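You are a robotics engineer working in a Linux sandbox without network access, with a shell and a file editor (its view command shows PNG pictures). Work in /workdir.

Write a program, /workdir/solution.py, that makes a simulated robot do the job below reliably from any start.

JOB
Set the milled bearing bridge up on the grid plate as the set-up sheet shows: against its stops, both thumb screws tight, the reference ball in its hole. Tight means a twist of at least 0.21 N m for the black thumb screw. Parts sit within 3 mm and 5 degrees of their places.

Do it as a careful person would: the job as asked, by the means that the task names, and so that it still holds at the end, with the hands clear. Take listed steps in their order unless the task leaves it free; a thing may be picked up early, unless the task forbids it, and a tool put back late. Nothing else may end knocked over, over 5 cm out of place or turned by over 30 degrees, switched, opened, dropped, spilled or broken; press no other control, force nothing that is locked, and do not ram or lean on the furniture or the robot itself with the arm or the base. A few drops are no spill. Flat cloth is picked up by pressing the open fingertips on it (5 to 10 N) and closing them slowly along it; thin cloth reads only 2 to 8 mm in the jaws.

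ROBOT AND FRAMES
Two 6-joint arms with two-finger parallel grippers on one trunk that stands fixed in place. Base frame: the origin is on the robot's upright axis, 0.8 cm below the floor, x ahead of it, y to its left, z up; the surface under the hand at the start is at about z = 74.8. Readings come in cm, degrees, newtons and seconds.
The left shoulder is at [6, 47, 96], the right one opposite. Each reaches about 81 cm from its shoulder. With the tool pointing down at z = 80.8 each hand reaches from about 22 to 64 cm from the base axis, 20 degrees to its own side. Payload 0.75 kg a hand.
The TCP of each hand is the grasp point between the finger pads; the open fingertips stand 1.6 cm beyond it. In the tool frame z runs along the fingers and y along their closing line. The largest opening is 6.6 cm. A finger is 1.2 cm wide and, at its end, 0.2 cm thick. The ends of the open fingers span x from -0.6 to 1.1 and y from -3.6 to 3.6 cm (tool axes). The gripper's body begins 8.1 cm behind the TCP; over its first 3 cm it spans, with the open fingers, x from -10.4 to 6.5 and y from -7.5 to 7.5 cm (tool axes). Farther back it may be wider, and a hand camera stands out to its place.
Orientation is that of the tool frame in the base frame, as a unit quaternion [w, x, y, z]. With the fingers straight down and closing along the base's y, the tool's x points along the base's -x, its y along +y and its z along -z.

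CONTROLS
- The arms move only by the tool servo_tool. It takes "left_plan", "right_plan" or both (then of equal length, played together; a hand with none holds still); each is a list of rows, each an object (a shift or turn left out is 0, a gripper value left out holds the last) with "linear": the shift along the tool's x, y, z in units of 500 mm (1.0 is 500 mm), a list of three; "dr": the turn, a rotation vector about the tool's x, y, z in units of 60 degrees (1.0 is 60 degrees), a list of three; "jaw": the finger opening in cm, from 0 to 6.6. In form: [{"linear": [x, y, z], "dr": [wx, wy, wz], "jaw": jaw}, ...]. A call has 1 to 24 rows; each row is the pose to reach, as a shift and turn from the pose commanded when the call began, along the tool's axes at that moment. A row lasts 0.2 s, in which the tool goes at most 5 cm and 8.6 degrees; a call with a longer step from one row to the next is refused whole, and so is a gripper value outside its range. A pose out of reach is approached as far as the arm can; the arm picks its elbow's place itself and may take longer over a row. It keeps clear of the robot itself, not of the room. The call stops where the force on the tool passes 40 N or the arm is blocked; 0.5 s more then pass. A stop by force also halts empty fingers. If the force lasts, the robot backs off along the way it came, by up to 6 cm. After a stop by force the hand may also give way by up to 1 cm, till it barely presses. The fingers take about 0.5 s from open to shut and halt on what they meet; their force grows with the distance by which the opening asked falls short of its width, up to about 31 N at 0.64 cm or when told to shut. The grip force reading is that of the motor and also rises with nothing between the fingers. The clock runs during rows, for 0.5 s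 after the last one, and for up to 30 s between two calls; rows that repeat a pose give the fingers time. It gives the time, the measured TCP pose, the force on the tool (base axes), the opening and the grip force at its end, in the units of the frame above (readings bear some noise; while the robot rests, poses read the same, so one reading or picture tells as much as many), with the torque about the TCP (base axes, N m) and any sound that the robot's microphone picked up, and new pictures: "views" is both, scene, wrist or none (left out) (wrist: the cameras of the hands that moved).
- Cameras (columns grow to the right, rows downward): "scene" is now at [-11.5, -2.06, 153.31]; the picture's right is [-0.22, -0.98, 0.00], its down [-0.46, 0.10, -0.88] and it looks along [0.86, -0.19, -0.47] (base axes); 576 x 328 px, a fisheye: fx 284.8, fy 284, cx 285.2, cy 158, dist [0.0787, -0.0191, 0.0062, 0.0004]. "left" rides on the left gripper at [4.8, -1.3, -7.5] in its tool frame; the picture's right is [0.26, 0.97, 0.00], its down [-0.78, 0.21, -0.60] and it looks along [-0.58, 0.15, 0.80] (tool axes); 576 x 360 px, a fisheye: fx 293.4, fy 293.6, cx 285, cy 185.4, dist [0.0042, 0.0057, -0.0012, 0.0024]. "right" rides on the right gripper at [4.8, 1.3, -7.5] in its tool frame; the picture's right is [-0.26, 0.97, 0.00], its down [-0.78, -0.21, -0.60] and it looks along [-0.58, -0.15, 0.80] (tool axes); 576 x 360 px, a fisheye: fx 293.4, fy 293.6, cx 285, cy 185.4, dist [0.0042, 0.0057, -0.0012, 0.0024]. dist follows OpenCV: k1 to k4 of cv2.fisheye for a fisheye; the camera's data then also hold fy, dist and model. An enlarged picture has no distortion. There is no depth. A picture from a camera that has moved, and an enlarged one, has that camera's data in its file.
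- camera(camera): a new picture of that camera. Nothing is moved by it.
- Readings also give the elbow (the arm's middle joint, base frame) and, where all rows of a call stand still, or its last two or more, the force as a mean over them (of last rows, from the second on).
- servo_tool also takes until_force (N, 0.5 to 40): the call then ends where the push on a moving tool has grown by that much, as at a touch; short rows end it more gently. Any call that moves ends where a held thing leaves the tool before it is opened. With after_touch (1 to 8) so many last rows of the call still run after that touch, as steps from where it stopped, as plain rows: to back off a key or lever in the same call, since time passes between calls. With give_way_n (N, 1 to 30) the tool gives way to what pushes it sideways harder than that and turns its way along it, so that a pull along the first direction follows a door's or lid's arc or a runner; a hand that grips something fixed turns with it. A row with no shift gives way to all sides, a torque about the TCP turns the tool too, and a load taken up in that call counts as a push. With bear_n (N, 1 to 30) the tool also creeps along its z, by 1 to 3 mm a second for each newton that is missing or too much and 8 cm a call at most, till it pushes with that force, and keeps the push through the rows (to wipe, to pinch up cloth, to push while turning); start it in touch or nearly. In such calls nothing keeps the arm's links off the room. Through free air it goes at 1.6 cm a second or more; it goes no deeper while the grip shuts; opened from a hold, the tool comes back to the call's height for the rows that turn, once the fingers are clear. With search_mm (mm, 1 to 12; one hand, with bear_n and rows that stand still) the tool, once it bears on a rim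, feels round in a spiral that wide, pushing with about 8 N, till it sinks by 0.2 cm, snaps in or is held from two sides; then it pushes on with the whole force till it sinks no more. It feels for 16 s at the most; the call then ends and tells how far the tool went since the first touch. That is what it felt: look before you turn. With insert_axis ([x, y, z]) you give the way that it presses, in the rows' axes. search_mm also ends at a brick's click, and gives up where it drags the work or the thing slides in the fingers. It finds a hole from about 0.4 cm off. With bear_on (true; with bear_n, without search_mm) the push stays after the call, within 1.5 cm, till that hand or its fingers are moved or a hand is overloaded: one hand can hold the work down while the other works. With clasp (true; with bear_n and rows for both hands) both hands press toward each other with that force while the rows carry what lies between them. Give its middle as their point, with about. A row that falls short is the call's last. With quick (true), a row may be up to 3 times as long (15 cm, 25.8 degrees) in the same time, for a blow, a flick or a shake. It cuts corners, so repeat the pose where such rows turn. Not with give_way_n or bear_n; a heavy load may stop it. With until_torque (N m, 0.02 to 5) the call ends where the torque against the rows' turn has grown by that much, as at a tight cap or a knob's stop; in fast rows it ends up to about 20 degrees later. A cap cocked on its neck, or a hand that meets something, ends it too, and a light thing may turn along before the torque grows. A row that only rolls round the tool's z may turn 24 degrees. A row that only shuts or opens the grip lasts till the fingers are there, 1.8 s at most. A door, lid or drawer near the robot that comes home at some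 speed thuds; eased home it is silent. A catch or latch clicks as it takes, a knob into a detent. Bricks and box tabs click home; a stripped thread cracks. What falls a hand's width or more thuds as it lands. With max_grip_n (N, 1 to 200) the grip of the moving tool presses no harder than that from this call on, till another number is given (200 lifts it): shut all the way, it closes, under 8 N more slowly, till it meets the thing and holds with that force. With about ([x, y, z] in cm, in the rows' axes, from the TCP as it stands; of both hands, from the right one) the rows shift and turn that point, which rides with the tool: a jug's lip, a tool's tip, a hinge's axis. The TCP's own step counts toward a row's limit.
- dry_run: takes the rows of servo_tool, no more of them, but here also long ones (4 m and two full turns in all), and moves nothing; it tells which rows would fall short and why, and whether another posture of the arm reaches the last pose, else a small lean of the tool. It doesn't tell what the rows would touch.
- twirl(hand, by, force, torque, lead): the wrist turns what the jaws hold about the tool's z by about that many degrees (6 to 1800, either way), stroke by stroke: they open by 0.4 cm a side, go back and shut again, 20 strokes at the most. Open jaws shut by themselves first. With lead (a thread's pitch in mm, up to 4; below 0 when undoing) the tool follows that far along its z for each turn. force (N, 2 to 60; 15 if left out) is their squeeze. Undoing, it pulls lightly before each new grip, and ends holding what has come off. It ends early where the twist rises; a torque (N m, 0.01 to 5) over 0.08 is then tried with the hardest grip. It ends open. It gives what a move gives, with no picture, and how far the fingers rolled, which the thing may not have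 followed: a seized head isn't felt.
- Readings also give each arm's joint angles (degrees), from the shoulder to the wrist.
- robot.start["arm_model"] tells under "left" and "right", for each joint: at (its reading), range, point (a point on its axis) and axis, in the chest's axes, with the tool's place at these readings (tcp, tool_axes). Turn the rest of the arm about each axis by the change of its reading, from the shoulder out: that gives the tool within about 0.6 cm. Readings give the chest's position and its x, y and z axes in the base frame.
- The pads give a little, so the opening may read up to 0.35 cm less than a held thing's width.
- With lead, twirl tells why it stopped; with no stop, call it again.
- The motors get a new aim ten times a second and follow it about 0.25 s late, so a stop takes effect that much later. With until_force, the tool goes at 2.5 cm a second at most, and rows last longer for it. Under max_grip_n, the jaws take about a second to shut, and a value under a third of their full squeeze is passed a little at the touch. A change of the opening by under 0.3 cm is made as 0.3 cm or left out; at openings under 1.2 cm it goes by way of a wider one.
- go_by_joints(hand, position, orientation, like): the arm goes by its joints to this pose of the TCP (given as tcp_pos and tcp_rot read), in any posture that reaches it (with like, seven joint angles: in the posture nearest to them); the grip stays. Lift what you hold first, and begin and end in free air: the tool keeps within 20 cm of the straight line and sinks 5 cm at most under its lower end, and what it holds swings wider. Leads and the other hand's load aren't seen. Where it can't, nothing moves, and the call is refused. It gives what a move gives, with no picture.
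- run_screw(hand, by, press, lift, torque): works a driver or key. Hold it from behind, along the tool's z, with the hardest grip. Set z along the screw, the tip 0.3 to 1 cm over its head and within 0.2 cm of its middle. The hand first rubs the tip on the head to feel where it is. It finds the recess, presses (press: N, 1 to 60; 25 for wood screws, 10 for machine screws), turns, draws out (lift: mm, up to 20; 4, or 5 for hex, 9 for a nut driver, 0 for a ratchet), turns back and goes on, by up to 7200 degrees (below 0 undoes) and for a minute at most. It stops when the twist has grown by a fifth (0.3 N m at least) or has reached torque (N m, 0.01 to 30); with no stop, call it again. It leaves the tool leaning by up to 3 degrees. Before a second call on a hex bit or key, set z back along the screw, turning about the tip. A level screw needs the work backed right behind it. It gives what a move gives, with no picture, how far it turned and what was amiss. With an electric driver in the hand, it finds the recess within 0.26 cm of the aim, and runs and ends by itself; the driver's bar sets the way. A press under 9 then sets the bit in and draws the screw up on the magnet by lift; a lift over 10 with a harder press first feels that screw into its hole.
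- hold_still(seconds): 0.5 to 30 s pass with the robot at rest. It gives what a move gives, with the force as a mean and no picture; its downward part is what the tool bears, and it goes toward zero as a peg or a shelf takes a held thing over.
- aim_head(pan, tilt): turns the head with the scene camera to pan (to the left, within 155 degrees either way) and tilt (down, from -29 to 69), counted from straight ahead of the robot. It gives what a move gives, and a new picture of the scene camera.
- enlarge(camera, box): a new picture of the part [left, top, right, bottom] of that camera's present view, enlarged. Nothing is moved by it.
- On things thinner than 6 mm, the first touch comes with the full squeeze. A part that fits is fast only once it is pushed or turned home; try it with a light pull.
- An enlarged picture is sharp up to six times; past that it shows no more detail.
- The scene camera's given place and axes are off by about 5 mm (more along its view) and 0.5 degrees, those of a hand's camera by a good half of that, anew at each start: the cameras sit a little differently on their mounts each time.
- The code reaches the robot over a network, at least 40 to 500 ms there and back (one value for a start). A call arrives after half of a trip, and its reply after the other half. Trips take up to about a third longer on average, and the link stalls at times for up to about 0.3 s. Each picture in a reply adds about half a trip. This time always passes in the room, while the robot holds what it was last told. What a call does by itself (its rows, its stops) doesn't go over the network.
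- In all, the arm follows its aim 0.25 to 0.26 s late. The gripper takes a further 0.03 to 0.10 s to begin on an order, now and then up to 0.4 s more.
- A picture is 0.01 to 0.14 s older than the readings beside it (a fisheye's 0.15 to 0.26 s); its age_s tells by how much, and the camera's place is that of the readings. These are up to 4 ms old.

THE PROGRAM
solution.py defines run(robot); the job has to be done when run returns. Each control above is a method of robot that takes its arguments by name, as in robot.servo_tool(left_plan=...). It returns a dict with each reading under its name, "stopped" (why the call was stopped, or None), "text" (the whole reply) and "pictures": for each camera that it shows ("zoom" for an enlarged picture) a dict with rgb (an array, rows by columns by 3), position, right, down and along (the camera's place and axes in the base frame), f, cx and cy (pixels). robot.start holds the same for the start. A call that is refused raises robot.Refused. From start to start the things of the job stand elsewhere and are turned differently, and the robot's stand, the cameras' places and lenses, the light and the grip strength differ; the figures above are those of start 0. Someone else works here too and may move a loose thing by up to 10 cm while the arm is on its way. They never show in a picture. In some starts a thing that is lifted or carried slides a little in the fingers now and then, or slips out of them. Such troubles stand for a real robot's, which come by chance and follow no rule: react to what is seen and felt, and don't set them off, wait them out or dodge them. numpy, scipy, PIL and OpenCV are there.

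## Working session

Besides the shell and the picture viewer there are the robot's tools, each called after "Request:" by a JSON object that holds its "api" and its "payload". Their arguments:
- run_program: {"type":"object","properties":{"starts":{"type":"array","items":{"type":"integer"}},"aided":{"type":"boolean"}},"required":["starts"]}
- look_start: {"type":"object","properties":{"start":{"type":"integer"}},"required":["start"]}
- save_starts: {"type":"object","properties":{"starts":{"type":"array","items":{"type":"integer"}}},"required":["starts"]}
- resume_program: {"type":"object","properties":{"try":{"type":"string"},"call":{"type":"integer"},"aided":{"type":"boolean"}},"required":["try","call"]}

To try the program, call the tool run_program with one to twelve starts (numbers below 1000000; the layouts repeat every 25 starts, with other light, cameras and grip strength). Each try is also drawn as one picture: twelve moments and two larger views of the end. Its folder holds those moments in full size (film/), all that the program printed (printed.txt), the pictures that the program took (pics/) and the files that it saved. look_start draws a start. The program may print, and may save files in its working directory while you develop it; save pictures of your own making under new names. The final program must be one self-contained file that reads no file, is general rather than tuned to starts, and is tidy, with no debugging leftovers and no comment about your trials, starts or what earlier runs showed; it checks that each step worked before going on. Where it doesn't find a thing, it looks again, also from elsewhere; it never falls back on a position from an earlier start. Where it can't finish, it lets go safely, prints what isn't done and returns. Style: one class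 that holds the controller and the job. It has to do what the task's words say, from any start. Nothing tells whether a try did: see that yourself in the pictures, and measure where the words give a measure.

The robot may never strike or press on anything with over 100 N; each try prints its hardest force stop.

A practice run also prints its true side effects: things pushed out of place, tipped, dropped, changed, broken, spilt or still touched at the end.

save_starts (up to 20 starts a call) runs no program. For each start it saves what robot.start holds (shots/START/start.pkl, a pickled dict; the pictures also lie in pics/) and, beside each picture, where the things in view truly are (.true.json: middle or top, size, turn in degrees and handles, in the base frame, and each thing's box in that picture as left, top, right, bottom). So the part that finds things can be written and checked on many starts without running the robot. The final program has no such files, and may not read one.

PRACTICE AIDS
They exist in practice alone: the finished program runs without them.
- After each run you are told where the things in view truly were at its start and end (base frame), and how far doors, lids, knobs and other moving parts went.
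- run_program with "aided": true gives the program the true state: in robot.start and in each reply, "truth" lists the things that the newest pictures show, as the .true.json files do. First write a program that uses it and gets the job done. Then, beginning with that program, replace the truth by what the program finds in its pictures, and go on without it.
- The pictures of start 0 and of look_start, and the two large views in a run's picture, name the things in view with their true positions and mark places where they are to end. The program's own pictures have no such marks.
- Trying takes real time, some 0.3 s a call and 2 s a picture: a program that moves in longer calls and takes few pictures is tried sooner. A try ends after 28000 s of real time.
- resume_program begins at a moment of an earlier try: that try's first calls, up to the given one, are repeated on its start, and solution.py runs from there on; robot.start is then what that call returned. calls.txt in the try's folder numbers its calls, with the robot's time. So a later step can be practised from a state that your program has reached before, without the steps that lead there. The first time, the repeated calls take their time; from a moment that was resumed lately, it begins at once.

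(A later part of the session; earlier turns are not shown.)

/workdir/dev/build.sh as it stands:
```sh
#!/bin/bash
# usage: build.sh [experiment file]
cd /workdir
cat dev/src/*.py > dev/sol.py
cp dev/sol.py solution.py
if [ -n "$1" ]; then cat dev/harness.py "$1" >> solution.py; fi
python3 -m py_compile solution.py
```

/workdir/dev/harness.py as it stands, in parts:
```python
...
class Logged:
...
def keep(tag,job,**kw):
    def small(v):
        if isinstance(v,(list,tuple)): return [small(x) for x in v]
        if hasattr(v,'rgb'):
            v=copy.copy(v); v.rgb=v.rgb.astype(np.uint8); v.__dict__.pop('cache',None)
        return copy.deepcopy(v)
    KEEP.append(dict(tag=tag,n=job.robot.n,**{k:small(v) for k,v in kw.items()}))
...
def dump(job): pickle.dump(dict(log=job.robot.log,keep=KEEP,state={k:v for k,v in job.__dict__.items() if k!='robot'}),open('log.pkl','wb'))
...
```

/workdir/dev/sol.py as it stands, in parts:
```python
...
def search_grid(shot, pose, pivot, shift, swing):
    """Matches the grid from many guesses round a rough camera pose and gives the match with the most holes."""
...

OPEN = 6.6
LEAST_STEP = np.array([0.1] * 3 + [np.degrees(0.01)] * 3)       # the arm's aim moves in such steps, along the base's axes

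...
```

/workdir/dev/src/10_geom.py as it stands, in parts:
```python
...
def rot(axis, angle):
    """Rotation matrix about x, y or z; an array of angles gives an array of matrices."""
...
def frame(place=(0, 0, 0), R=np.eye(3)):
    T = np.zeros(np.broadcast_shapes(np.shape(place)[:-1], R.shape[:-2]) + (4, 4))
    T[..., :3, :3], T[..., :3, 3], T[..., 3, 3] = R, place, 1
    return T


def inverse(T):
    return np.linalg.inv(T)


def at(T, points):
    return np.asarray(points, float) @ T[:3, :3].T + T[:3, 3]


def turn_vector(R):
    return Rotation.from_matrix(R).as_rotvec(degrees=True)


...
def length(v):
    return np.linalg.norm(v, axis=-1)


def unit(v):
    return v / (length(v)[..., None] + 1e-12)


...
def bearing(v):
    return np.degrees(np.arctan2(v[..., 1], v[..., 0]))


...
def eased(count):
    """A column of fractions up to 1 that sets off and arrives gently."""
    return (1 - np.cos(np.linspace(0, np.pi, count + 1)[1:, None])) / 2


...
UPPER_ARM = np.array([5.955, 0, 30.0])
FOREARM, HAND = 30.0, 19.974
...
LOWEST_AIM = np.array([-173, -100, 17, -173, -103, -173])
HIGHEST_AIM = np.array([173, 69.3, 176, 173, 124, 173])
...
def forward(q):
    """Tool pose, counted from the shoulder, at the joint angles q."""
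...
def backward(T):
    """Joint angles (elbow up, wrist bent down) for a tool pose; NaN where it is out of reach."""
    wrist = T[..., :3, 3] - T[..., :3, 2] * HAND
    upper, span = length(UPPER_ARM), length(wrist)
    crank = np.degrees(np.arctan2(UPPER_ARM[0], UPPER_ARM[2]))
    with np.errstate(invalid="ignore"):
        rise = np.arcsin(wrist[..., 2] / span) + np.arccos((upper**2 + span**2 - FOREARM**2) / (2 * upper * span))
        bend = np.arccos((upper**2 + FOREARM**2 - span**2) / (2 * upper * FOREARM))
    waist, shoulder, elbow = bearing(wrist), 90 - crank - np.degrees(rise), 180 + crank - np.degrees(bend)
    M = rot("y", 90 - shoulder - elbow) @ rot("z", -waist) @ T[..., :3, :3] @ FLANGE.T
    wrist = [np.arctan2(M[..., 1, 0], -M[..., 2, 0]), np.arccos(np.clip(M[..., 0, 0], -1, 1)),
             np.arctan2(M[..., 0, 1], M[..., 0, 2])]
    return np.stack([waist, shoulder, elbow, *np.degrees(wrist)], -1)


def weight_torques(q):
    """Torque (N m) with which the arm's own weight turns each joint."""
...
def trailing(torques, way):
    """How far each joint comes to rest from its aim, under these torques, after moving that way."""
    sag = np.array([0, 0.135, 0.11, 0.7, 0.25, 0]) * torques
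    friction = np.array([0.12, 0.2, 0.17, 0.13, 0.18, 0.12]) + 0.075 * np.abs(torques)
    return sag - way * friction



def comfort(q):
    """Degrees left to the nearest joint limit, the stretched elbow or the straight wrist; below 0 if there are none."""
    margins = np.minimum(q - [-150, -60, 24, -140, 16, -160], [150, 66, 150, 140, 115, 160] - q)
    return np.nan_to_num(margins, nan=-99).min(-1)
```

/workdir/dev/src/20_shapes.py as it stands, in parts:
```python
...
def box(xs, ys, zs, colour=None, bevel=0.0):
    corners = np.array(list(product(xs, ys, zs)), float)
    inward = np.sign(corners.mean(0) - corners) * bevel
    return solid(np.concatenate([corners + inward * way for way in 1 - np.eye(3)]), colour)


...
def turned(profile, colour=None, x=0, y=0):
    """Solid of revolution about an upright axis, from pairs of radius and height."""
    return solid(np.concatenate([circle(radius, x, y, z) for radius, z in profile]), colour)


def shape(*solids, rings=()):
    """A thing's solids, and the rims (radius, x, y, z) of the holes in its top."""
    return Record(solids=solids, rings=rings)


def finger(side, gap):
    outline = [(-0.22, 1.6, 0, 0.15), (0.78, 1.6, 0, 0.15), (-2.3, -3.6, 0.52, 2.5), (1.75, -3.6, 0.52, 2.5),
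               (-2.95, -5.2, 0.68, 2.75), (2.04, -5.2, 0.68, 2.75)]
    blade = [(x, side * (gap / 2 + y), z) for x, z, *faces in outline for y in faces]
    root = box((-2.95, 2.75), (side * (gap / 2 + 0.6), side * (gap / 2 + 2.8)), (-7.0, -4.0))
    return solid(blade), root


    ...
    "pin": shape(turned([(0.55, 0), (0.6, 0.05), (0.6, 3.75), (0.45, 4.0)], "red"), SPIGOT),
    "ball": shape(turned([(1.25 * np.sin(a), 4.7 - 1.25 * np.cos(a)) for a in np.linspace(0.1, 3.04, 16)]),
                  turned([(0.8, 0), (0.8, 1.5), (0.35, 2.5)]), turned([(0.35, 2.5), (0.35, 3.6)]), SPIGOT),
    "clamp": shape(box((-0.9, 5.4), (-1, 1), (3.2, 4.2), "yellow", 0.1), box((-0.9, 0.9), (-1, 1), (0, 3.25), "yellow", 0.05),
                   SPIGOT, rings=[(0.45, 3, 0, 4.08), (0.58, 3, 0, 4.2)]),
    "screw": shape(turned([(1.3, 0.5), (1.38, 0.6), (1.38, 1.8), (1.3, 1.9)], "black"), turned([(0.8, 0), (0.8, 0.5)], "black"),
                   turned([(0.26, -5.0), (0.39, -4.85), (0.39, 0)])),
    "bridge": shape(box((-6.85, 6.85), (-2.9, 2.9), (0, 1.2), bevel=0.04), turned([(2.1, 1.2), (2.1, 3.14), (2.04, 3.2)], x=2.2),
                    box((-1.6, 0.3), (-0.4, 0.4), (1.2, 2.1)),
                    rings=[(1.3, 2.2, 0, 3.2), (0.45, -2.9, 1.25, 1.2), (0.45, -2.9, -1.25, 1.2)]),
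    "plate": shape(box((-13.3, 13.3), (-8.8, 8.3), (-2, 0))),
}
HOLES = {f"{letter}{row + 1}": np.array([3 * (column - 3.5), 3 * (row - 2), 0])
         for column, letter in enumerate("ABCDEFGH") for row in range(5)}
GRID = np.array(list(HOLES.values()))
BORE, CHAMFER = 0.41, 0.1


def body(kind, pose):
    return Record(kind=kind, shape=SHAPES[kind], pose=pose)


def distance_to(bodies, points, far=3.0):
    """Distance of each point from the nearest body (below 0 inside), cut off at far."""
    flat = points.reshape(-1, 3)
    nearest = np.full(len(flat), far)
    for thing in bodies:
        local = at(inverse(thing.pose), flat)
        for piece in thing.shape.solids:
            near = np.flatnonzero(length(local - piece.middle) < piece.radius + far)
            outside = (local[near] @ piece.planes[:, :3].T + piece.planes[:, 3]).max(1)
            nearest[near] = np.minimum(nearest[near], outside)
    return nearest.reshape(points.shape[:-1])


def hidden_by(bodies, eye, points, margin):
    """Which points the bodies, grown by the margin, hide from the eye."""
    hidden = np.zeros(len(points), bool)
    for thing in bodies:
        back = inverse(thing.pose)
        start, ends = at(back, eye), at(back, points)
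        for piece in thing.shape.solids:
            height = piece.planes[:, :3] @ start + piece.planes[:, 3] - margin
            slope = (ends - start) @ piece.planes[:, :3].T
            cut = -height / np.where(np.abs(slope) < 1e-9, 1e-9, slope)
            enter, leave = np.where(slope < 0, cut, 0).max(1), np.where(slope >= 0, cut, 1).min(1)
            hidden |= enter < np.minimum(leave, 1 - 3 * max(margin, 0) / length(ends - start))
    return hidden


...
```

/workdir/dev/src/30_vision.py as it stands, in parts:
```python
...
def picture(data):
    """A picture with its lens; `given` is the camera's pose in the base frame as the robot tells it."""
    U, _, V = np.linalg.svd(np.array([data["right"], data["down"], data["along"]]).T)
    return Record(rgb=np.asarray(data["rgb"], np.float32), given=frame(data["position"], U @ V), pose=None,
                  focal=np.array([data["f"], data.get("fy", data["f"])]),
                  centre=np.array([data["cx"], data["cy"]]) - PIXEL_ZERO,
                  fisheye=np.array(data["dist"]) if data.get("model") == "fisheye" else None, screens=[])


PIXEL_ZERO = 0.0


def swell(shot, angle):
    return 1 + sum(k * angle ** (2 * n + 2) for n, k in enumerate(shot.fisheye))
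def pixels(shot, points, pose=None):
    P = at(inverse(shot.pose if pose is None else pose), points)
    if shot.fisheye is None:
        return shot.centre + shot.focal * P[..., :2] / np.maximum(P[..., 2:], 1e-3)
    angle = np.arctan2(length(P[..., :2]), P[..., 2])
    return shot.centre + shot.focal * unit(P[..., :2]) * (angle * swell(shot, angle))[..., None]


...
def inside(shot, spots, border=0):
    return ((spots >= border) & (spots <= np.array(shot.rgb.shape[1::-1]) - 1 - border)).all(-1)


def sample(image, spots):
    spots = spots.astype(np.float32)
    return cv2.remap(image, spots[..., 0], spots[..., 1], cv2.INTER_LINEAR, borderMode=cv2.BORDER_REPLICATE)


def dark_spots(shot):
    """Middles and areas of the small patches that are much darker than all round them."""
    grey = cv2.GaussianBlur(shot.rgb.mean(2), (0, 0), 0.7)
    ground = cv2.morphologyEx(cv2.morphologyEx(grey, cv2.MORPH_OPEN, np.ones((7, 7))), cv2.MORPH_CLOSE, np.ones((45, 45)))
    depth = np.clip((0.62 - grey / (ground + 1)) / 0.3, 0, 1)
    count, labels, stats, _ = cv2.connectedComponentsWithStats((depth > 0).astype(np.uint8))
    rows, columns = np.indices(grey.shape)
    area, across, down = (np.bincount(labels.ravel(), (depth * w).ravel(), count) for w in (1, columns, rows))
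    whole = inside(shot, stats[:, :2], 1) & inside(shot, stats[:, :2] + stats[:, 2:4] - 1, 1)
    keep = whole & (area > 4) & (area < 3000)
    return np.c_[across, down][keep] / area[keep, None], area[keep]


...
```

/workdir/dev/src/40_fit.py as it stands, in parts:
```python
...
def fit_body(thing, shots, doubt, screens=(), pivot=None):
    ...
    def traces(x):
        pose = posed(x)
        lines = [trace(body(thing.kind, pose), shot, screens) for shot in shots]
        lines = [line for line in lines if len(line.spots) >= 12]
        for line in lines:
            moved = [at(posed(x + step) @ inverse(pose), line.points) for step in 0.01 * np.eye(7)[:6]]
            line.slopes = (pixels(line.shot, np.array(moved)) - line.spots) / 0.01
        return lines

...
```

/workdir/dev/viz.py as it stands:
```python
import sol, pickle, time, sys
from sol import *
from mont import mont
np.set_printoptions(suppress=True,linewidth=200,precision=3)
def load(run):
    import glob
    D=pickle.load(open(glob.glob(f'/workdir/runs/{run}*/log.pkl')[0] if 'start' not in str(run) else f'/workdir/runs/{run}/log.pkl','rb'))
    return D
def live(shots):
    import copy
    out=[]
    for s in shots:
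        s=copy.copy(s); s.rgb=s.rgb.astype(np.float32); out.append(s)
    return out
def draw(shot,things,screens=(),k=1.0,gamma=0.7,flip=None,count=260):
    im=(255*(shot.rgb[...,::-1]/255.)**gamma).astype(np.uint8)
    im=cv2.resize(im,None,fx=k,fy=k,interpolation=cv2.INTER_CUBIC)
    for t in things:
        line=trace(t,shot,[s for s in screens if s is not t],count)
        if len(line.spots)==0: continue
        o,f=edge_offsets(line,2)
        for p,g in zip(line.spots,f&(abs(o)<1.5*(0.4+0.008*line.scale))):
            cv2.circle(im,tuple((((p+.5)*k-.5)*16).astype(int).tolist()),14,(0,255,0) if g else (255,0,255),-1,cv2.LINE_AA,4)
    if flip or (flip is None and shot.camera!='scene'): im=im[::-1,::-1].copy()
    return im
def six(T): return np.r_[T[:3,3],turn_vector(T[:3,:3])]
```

```bash
cd /workdir && python3 - <<'EOF'
p='dev/src/20_shapes.py'; s=open(p).read()
a=s.index('def shape('); b=s.index('def finger(')
s=s[:a]+'''def shape(*solids, rings=()):
    """A thing's solids, and the rims (radius, x, y, z) of the holes in its top."""
    corners = np.concatenate([piece.corners for piece in solids])
    return Record(solids=solids, rings=rings, corners=corners, middle=(corners.min(0) + corners.max(0)) / 2)


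'''+s[b:]
a=s.index('    "ball": shape'); b=s.index('def distance_to')
s=s[:a]+'''    "ball": shape(turned([(1.25 * np.sin(a), 4.7 - 1.25 * np.cos(a)) for a in np.linspace(0.1, 3.04, 16)]),
                  turned([(0.81, 0), (0.81, 1.71)]), turned([(0.81, 1.71), (0.35, 2.62)]),
                  turned([(0.35, 2.3), (0.35, 3.6)]), SPIGOT),
    "clamp": shape(box((-0.9, 5.4), (-1, 1), (3.2, 4.2), "yellow", 0.1),
                   box((-0.9, 0.9), (-1, 1), (0, 3.25), "yellow", 0.05),
                   SPIGOT, rings=[(0.45, 3, 0, 4.08), (0.58, 3, 0, 4.2)]),
    "screw": shape(turned([(1.4, 0.52), (1.4, 1.9)], "black"), turned([(0.95, 0), (0.95, 0.6)], "black"),
                   turned([(0.22, -5.0), (0.395, -4.8), (0.395, 0.1)])),
    "bridge": shape(box((-6.83, 6.83), (-2.87, 2.87), (0, 1.2)), turned([(2.15, 1.2), (2.15, 3.15), (2.07, 3.23)], x=2.07),
                    box((-1.83, 0.3), (-0.37, 0.37), (1.2, 2.22)),
                    rings=[(1.31, 2.07, 0, 3.23), (0.49, -3.02, 1.31, 1.2), (0.49, -3.02, -1.31, 1.2)]),
}
ROUND = ("support", "pin", "ball", "screw")
PLATE = shape(box((-13.3, 13.3), (-8.8, 8.3), (-3, 0)))
BENCH = -2.05
HOLES = {f"{letter}{row + 1}": np.array([3 * (column - 3.5), 3 * (row - 2), 0])
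         for column, letter in enumerate("ABCDEFGH") for row in range(5)}
GRID = np.array(list(HOLES.values()))
BORE, CHAMFER = 0.41, 0.1


def body(form, pose=np.eye(4)):
    return Record(shape=form, pose=pose)


'''+s[b:]
s=s.replace('''        start, ends = at(back, eye), at(back, points)
        for piece in thing.shape.solids:
''','''        start, ends = at(back, eye), at(back, points)
        for piece in thing.shape.solids:
            offset = piece.middle - start
            if (unit(ends - start) @ offset).max() ** 2 < offset @ offset - (piece.radius + 0.2) ** 2:
                continue
''')
open(p,'w').write(s)

p='dev/src/10_geom.py'; s=open(p).read()
s=s.replace('''for a tool pose; NaN where it is out of reach."""''','''for a tool pose, or for as far toward it as the arm reaches."""''')
s=s.replace('''    upper, span = length(UPPER_ARM), length(wrist)
''','''    upper, span = length(UPPER_ARM), np.clip(length(wrist), 10, 60.47)
''')
s=s.replace('''    with np.errstate(invalid="ignore"):
        rise = np.arcsin(wrist[..., 2] / span) + np.arccos((upper**2 + span**2 - FOREARM**2) / (2 * upper * span))
        bend = np.arccos((upper**2 + FOREARM**2 - span**2) / (2 * upper * FOREARM))
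''','''    rise = np.arcsin(unit(wrist)[..., 2]) + np.arccos((upper**2 + span**2 - FOREARM**2) / (2 * upper * span))
    bend = np.arccos((upper**2 + FOREARM**2 - span**2) / (2 * upper * FOREARM))
''')
s=s.replace('''    margins = np.minimum(q - [-150, -60, 24, -140, 16, -160], [150, 66, 150, 140, 115, 160] - q)
    return np.nan_to_num(margins, nan=-99).min(-1)
''','''    return np.minimum(q - [-150, -60, 24, -140, 16, -160], [150, 66, 150, 140, 115, 160] - q).min(-1)


def sweep(start, end):
    """Joint angles that lead evenly from start (left out) to end."""
    poses = forward(np.linspace(start, end, 11))
    steps = inverse(poses[:-1]) @ poses[1:]
    count = max(length(steps[:, :3, 3]).sum() / 2.2, length(turn_vector(steps[:, :3, :3])).sum() / 4.5,
                np.abs(end - start).max() / 8)
    return start + (end - start) * eased(int(count) + 3)

''').replace('friction\n\n\n\ndef','friction\n\n\ndef')
s=s.replace('''def at(T, points):
    return np.asarray(points, float) @ T[:3, :3].T + T[:3, 3]
''','''def at(T, points):
    """Where points, given in the frame T, lie; with an array of frames, for each of them."""
    shift = T[:3, 3] if T.ndim == 2 else T[..., None, :3, 3]
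    return np.asarray(points, float) @ np.swapaxes(T[..., :3, :3], -1, -2) + shift
''')
open(p,'w').write(s)

p='dev/src/30_vision.py'; s=open(p).read()
s=s.replace(' - PIXEL_ZERO','').replace('PIXEL_ZERO = 0.0\n\n\n','')
s=s.replace('''def dark_spots(shot):''','''def plate_guesses(shot, height):
    """Poses, in the frame of the picture's pose, of dark patches of the plate's size, the likeliest first."""
    grey = np.log(shot.rgb.mean(2) + 10)
    steps = np.arange(-110.0, 111)
    level = np.stack(np.meshgrid(steps, steps, [height]), -1)[:, :, 0]
    found = []
    for yaw in range(0, 180, 5):
        points = level @ rot("z", yaw).T
        spots = pixels(shot, points)
        top = sample(grey, spots)
        within, ends, flanks = (cv2.blur(top, size) for size in ((23, 15), (2, 15), (23, 2)))
        around = np.min([np.roll(ends, 16, 1), np.roll(ends, -16, 1), np.roll(flanks, 11, 0), np.roll(flanks, -11, 0)], 0)
        contrast = around - within - np.sqrt(np.abs(cv2.blur(top * top, (23, 15)) - within**2))
        peaks = (contrast == cv2.dilate(contrast, np.ones((21, 21)))) & (contrast > 0) & inside(shot, spots, 15)
        found += [(merit, place, yaw) for merit, place in zip(contrast[peaks], points[peaks])]
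    guesses = []
    for _, place, yaw in sorted(found, key=lambda entry: -entry[0]):
        if all(length(place - other[:3, 3]) > 10 for other in guesses):
            guesses.append(frame(place, rot("z", yaw if rot("z", yaw)[:, 1] @ place > 0 else yaw + 180)))
    return guesses


def dark_spots(shot):''')
open(p,'w').write(s)
p='dev/src/40_fit.py'; s=open(p).read()
s=s.replace('body(thing.kind, pose)','body(thing.shape, pose)')
open(p,'w').write(s)
EOF
cat > dev/lay.py <<'EOF'
from viz import *
import json
def true_things(n): return json.load(open(f'/workdir/shots/{n%25}/pics/000_scene.true.json'))['things']
def true_plate(n):
    T=true_things(n); b=[t for t in T if t['name']=='reference ball'][0]
    loc={'reference ball':[(-21.3,1.35)],'yellow clamp':[(23.6,.28),(23.6,5.7)],'black thumb screw':[(35.0,.28),(35.0,5.7)]}
    P=frame(R=rot('z',b['yaw'])); P[:3,3]=np.r_[b['centre'][:2],b['foot_top_z'][1]]-at(P,[-21.3,1.35,5.65])
    A=[];B=[]
    for t in T:
        if t['name'] in loc:
            c=np.array(loc[t['name']]); l=at(inverse(P),t['centre'])[:2]; A.append(c[length(c-l).argmin()]); B.append(t['centre'][:2])
    A=np.array(A)@[1,1j];B=np.array(B)@[1,1j]; r=((B-B.mean())*np.conj(A-A.mean())).sum(); r/=abs(r); o=B.mean()-r*A.mean()
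    return frame([o.real,o.imag,P[2,3]],rot('z',np.degrees(np.angle(r))))
def true_bridge(n):
    b=[t for t in true_things(n) if 'bridge' in t['name']]
    if b: return inverse(true_plate(n))@frame(np.r_[b[0]['centre'][:2],b[0]['foot_top_z'][0]],rot('z',b[0]['yaw']))
def start(n): return pickle.load(open(f'/workdir/shots/{n}/start.pkl','rb'))
if __name__=='__main__':
    for n in range(25):
        s=picture(start(n)['pictures']['scene']); s.pose=s.given; t=time.time(); G=plate_guesses(s,75.5); P=true_plate(n); B=true_bridge(n)
        print(n,P[:3,3].round(1),bearing(P[:3,0]).round(1),'guess',[six(inverse(P)@g)[[0,1,5]].round(1).tolist() for g in G[:2]],len(G),'%.1fs'%(time.time()-t),'bridge',None if B is None else six(B)[[0,1,2,5]].round(1), start(n)['head pan, tilt'])
EOF
bash dev/build.sh; python3 dev/lay.py
```

```text
0 [56.7  4.5 76.9] -75.5 guess [[114.4, -48.8, -114.5], [4.2, 54.1, -89.5]] 16 0.3s bridge [ 29.4 -14.7  -2.1 -26.5] [-12.6, 28.0]
1 [57.  -3.2 75.4] -82.8 guess [[-0.2, -1.5, -2.2], [-94.0, 57.1, 87.8]] 13 0.3s bridge [ 30.4 -13.2  -2.   -6.2] [-3.3, 32.2]
2 [57.3 -3.9 76.4] -82.4 guess [[0.1, -1.7, -2.6], [-124.5, -23.6, 7.4]] 12 0.3s bridge [ 28.  -15.7  -2.1  33.4] [14.6, 62.3]
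3 [57.3  3.5 75.9] -76.7 guess [[-0.4, -0.2, 1.7], [-123.3, -24.6, 6.7]] 8 0.3s bridge [ 16.7 -20.7  -2.1 -17.3] [23.3, 66.4]
4 [59.2 -2.1 75.9] -82.5 guess [[-0.3, -1.8, -2.5], [-51.6, 44.2, 32.5]] 15 0.3s bridge [ 20.1 -21.   -2.1  14.5] [-3.3, 35.8]
5 [ 40.5 -42.7  76.4] -125.5 guess [[73.8, -11.8, -144.5], [-51.9, 56.5, -44.5]] 13 0.3s bridge None [-56.4, 65.1]
6 [ 65.  -12.8  76.1] -78.5 guess [[-1.9, 0.2, -1.5], [-136.0, -24.7, 3.5]] 17 0.3s bridge [ 16.5 -21.8  -2.  -17.5] [18.3, 51.2]
7 [ 62.  -10.   76.6] -86.7 guess [[94.1, -14.0, 1.7], [-0.4, 52.7, -78.3]] 23 0.3s bridge [ 26.8 -12.5  -2.1  15.7] [-30.7, 46.9]
8 [57.5 -2.1 75.9] -82.4 guess [[-108.5, 35.1, 82.4], [98.6, -14.2, 2.4]] 12 0.3s bridge [ 22.3 -10.6  -2.1  -5.6] [-5.3, 68.8]
9 [60.3 -4.6 76.2] -89.1 guess [[-69.1, 58.5, 64.1], [0.6, -1.5, -5.9]] 12 0.3s bridge [ 29.7 -13.4  -2.2  -2.9] [-25.2, 68.8]
10 [57.  -4.8 76.9] -84.9 guess [[-52.8, 51.9, -45.1], [-76.7, 49.7, -0.1]] 23 0.3s bridge [ 24.3 -22.2  -2.1  10.9] [-12.2, 29.9]
11 [ 33.4 -75.5  76.4] -134.4 guess [[28.6, 38.2, -60.6], [31.5, 28.4, 4.4]] 15 0.3s bridge [ 15.9 -19.4  -2.1 -23.6] [-42.1, 31.8]
12 [59.2 -0.6 76.6] -80.9 guess [[-83.0, 55.2, -4.1], [-59.3, 59.6, -34.1]] 20 0.3s bridge [23.5 -8.  -2.   2.9] [10.1, 42.8]
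13 [57.1 -1.9 76. ] -83.0 guess [[-127.2, 16.7, 8.0], [-107.4, 40.7, 8.0]] 19 0.3s bridge [ 14.2 -22.6  -2.   38. ] [8.3, 56.4]
14 [ 39.1 -43.2  76.6] -128.3 guess [[21.0, 70.4, 43.3], [-112.7, -12.7, 78.3]] 15 0.3s bridge None [-33.8, 35.5]
15 [ 54.7 -23.4  75.2] -102.8 guess [[24.3, 50.5, -37.2], [73.3, 25.6, -67.2]] 26 0.3s bridge [ 15.  -18.1  -2.2 -26.2] [-15.5, 32.2]
16 [56.8 -0.8 75.4] -78.8 guess [[-68.7, 44.9, 48.8], [13.2, 37.7, 53.8]] 18 0.3s bridge [ 26.2 -13.7  -2.1  13.8] [-21.7, 41.7]
17 [57.8 -4.4 75.6] -85.2 guess [[-0.4, -2.2, 0.2], [-117.8, 32.2, 95.2]] 10 0.3s bridge [ 16.4 -21.2  -2.1  11.2] [-2.0, 67.6]
18 [59.6 -3.1 75.2] -82.4 guess [[-2.4, -3.0, -2.6], [-113.1, -0.6, 82.4]] 15 0.3s bridge [ 22.4 -13.3  -2.   43.4] [17.5, 41.0]
19 [56.9 -5.9 75.1] -85.3 guess [[-59.1, 54.3, 50.3], [-46.2, 50.4, -59.7]] 14 0.3s bridge [ 31.4 -10.   -2.1  25.3] [-30.1, 60.8]
20 [ 32.3 -47.6  76.6] -137.0 guess [[-114.1, -21.4, 2.0], [70.1, 14.0, -113.0]] 6 0.3s bridge None [-36.8, 68.8]
21 [55.  -3.2 76.4] -77.1 guess [[-2.3, -0.4, 2.1], [111.0, -3.4, -107.9]] 15 0.3s bridge [ 17.3 -17.6  -2.1  -6.9] [1.1, 30.7]
22 [57.4  0.7 76.6] -80.1 guess [[7.6, 52.3, -89.9], [-105.9, 14.4, 30.1]] 20 0.3s bridge [ 19.  -18.   -2.   -4.9] [19.6, 31.4]
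23 [58.3 -8.2 75.6] -89.8 guess [[23.1, 66.1, 44.8], [-67.9, 50.3, 59.8]] 20 0.3s bridge [ 27.1 -19.2  -2.1 -20.2] [-31.4, 57.7]
24 [57.2 -1.6 75.4] -81.5 guess [[-114.4, 8.7, 31.5], [-67.9, 50.2, 1.5]] 19 0.3s bridge [ 21.9 -15.4  -2.   -0.5] [17.7, 42.1]
```

```bash
cd /workdir && cp -r dev/src dev/src_old && cat > dev/src/50_control.py <<'EOF'

# ---------------------------------------------------------------- the controller and the job

class SetUp:
    """The controller and the job. A step that does not work raises RuntimeError and is tried again."""

    def __init__(self, robot):
        self.robot = robot
        self.arms = [Record(name=name, side=side, root=np.eye(4), offset=np.zeros(6), flex=np.zeros(6), fix=np.eye(4),
                            shoulder=np.add(robot.start["chest position"], robot.start["arm_model"][name]["point"][1]),
                            lens=picture(robot.start["pictures"][name]), views=[],
                            aim=None, jaw=OPEN, load=None, parked=False)
                     for name, side in (("left", 1), ("right", -1))]
        self.note(robot.start)
        for arm in self.arms:
            arm.mount = arm.told_mount = inverse(arm.told) @ arm.lens.given
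        self.base = None                # the robot's base frame
        self.scene = None               # the head camera's view
        self.fixed = [body(PLATE), body(BENCH_TOP)]
        self.parts = []

    # ------------------------------------------------------------ readings

    def call(self, control, **arguments):
        try:
            reply = getattr(self.robot, control)(**arguments)
        except self.robot.Refused as refusal:
            raise RuntimeError(f"{control} was refused: {refusal}") from refusal
        self.note(reply)
        return reply

    def note(self, reply):
        for arm in self.arms:
            if f"{arm.name}_tcp_pos" in reply:
                w, *xyz = reply[f"{arm.name}_tcp_rot"]
                arm.told = frame(reply[f"{arm.name}_tcp_pos"], Rotation.from_quat([*xyz, w]).as_matrix())
                arm.q = backward(frame(-arm.shoulder) @ arm.told)
                arm.gap = reply[f"{arm.name}_finger_gap"]
                arm.wrench = np.r_[reply[f"{arm.name}_wrist_force"], reply[f"{arm.name}_ft_torque"]]

    def tool(self, arm, q=None):
        """Where the tool truly is when the joints read q."""
        q = arm.q if q is None else q
        return arm.fix @ arm.root @ forward(q + arm.offset + arm.flex * weight_torques(q))

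    def joints(self, arm, T):
        """What the joints read when the tool truly is at T."""
        q = backward(inverse(arm.fix @ arm.root) @ T) - arm.offset
        return q - arm.flex * weight_torques(q)

    # ------------------------------------------------------------ moving

    def jump(self, arm, q):
        """Sends the arm to the aim q by an absolute order, so that its aim is known afterwards."""
        T = frame(arm.shoulder) @ forward(q)
        like = np.insert(q * [-arm.side, 1, 1, -arm.side, 1, -arm.side], 2, 0)
        self.call("go_by_joints", hand=arm.name, position=T[:3, 3].tolist(), like=like.tolist(),
                  orientation=np.roll(Rotation.from_matrix(T[:3, :3]).as_quat(), 1).tolist())
        arm.aim = np.array(q, float)

    def play(self, arm, rows, **options):
        """Runs rows of joint aims and jaw openings."""
        steps, last = [], arm.aim
        for aim, jaw in rows:
            aim = np.clip(aim, LOWEST_AIM, HIGHEST_AIM)
            step = inverse(forward(last)) @ forward(aim)
            count = int(max(length(step[:3, 3]) / 4.5, length(turn_vector(step[:3, :3])) / 7.5)) + 1
            steps += [(last + (aim - last) * (k + 1) / count, jaw) for k in range(count)]
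            last = aim
        arm.parked = False
        for first in range(0, len(steps), 24):
            part = steps[first:first + 24]
            moves = inverse(forward(arm.aim)) @ forward(np.array([aim for aim, _ in part]))
            plan = [{"linear": (T[:3, 3] / 50).tolist(), "dr": (turn_vector(T[:3, :3]) / 60).tolist(), "jaw": float(jaw)}
                    for T, (_, jaw) in zip(moves, part)]
            reply = self.call("servo_tool", **{f"{arm.name}_plan": plan}, **options)
            arm.aim, arm.jaw = part[-1]
            if reply["stopped"]:
                arm.aim = arm.q - trailing(weight_torques(arm.q), 0)
                raise RuntimeError(f"the {arm.name} arm was stopped: {reply['stopped']}")

    def drive(self, arm, path, jaw=None):
        self.play(arm, [(aim, arm.jaw if jaw is None else jaw) for aim in aims_along(arm.q, path)])

    def park(self, arm):
        if not arm.parked:
            self.jump(arm, np.array([60.0 * arm.side, -30, 118, 0, 90, 0]))
            arm.parked = True
EOF
cat > dev/src/60_see.py <<'EOF'

    # ------------------------------------------------------------ looking

    def snap(self, arm):
        shot = picture(self.call("camera", camera=arm.name)["pictures"][arm.name])
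        shot.camera, shot.pose, shot.screens = arm.name, self.tool(arm) @ arm.mount, [self.fingers(arm)]
        return shot

    def view(self, arm):
        """The hand camera's present view, without a new picture."""
        return Record(**dict(vars(arm.lens), camera=arm.name, given=arm.told @ arm.told_mount,
                             pose=self.tool(arm) @ arm.mount, screens=[self.fingers(arm)]))

    def fingers(self, arm):
        return body(shape(*finger(1, arm.gap), *finger(-1, arm.gap)), self.tool(arm))

    def zoom(self, view, points, border=8):
        """An enlarged picture of the part of this view that shows the points."""
        spots = pixels(view, points)
        size = np.array(view.rgb.shape[1::-1])
        side = int(np.clip(np.ptp(spots, axis=0).max() + 2 * border, 96, size[1]))
        corner = np.clip((spots.min(0) + spots.max(0) - side) / 2, 0, size - side).astype(int)
        reply = self.call("enlarge", camera=view.camera, box=[*corner.tolist(), *(corner + side).tolist()])
        shot = picture(reply["pictures"]["zoom"])
        shot.camera, shot.screens = view.camera, view.screens
        shot.pose = view.pose @ frame(R=view.given[:3, :3].T @ shot.given[:3, :3])
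        return shot

    def turn_head(self, pan, tilt):
        shot = picture(self.call("aim_head", pan=float(pan), tilt=float(tilt))["pictures"]["scene"])
        shot.camera, shot.pose = "scene", shot.given
        return shot

    def find_plate(self):
        """Finds the grid plate with the head's camera."""
        for pan, tilt in product((0, -50, 50), (52, 45)):
            view = self.turn_head(pan, tilt)
            for plate in plate_guesses(view, 75.5)[:2]:
                view.pose = inverse(plate) @ view.given
                shot = self.zoom(view, GRID)
                match = search_grid(shot, shot.pose, np.zeros(3), [1.2, 1.8, 0.5], [0.3, 0.3, 3])
                if match and match.used.sum() >= 36:
                    view.pose = match.pose @ inverse(shot.pose) @ view.pose
                    plate = view.given @ inverse(view.pose)
                    self.scene, self.base = view, inverse(frame(plate[:3, 3], rot("z", bearing(plate[:3, 0]))))
                    return
        raise RuntimeError("the grid plate was not found")
EOF
python3 - <<'EOF'
p='/workdir/dev/src/10_geom.py'; s=open(p).read()
s=s.replace('''def comfort(q):''','''def aims_along(start, path):
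    """Aims that lead the joints along the path, each ahead of its joint by the sag and the friction."""
    path = np.vstack([start, path])
    steps = np.diff(path, axis=0)
    ways = np.clip(steps / (0.03 * np.abs(steps).max(1, keepdims=True) + 1e-6), -1, 1)
    return path - trailing(weight_torques(path), np.vstack([ways[0], ways]))


def comfort(q):''').replace('''GIVE =''','''OPEN = 6.6
GIVE =''')
open(p,'w').write(s)
p='/workdir/dev/src/20_shapes.py'; s=open(p).read()
s=s.replace('''BENCH = -2.05
''','''BENCH = -2.05
BENCH_TOP = shape(box((-150, 150), (-100, 100), (-20, BENCH)))
''')
open(p,'w').write(s)
EOF
cat > dev/e5.py <<'EOF'
def run(robot):
    job=SetUp(Logged(robot))
    try:
        for a in job.arms: job.park(a)
        job.find_plate(); P=inverse(job.base); print('plate',P[:3,3],bearing(P[:3,0]),'calls',job.robot.n)
        keep('scene',job,shots=[job.scene]+[job.zoom(job.scene,[[u,-8,0]]) for u in (-28,0,27)])
    except Exception: print(traceback.format_exc())
    dump(job)
EOF
bash dev/build.sh dev/e5.py
```

```text
(no output)
```

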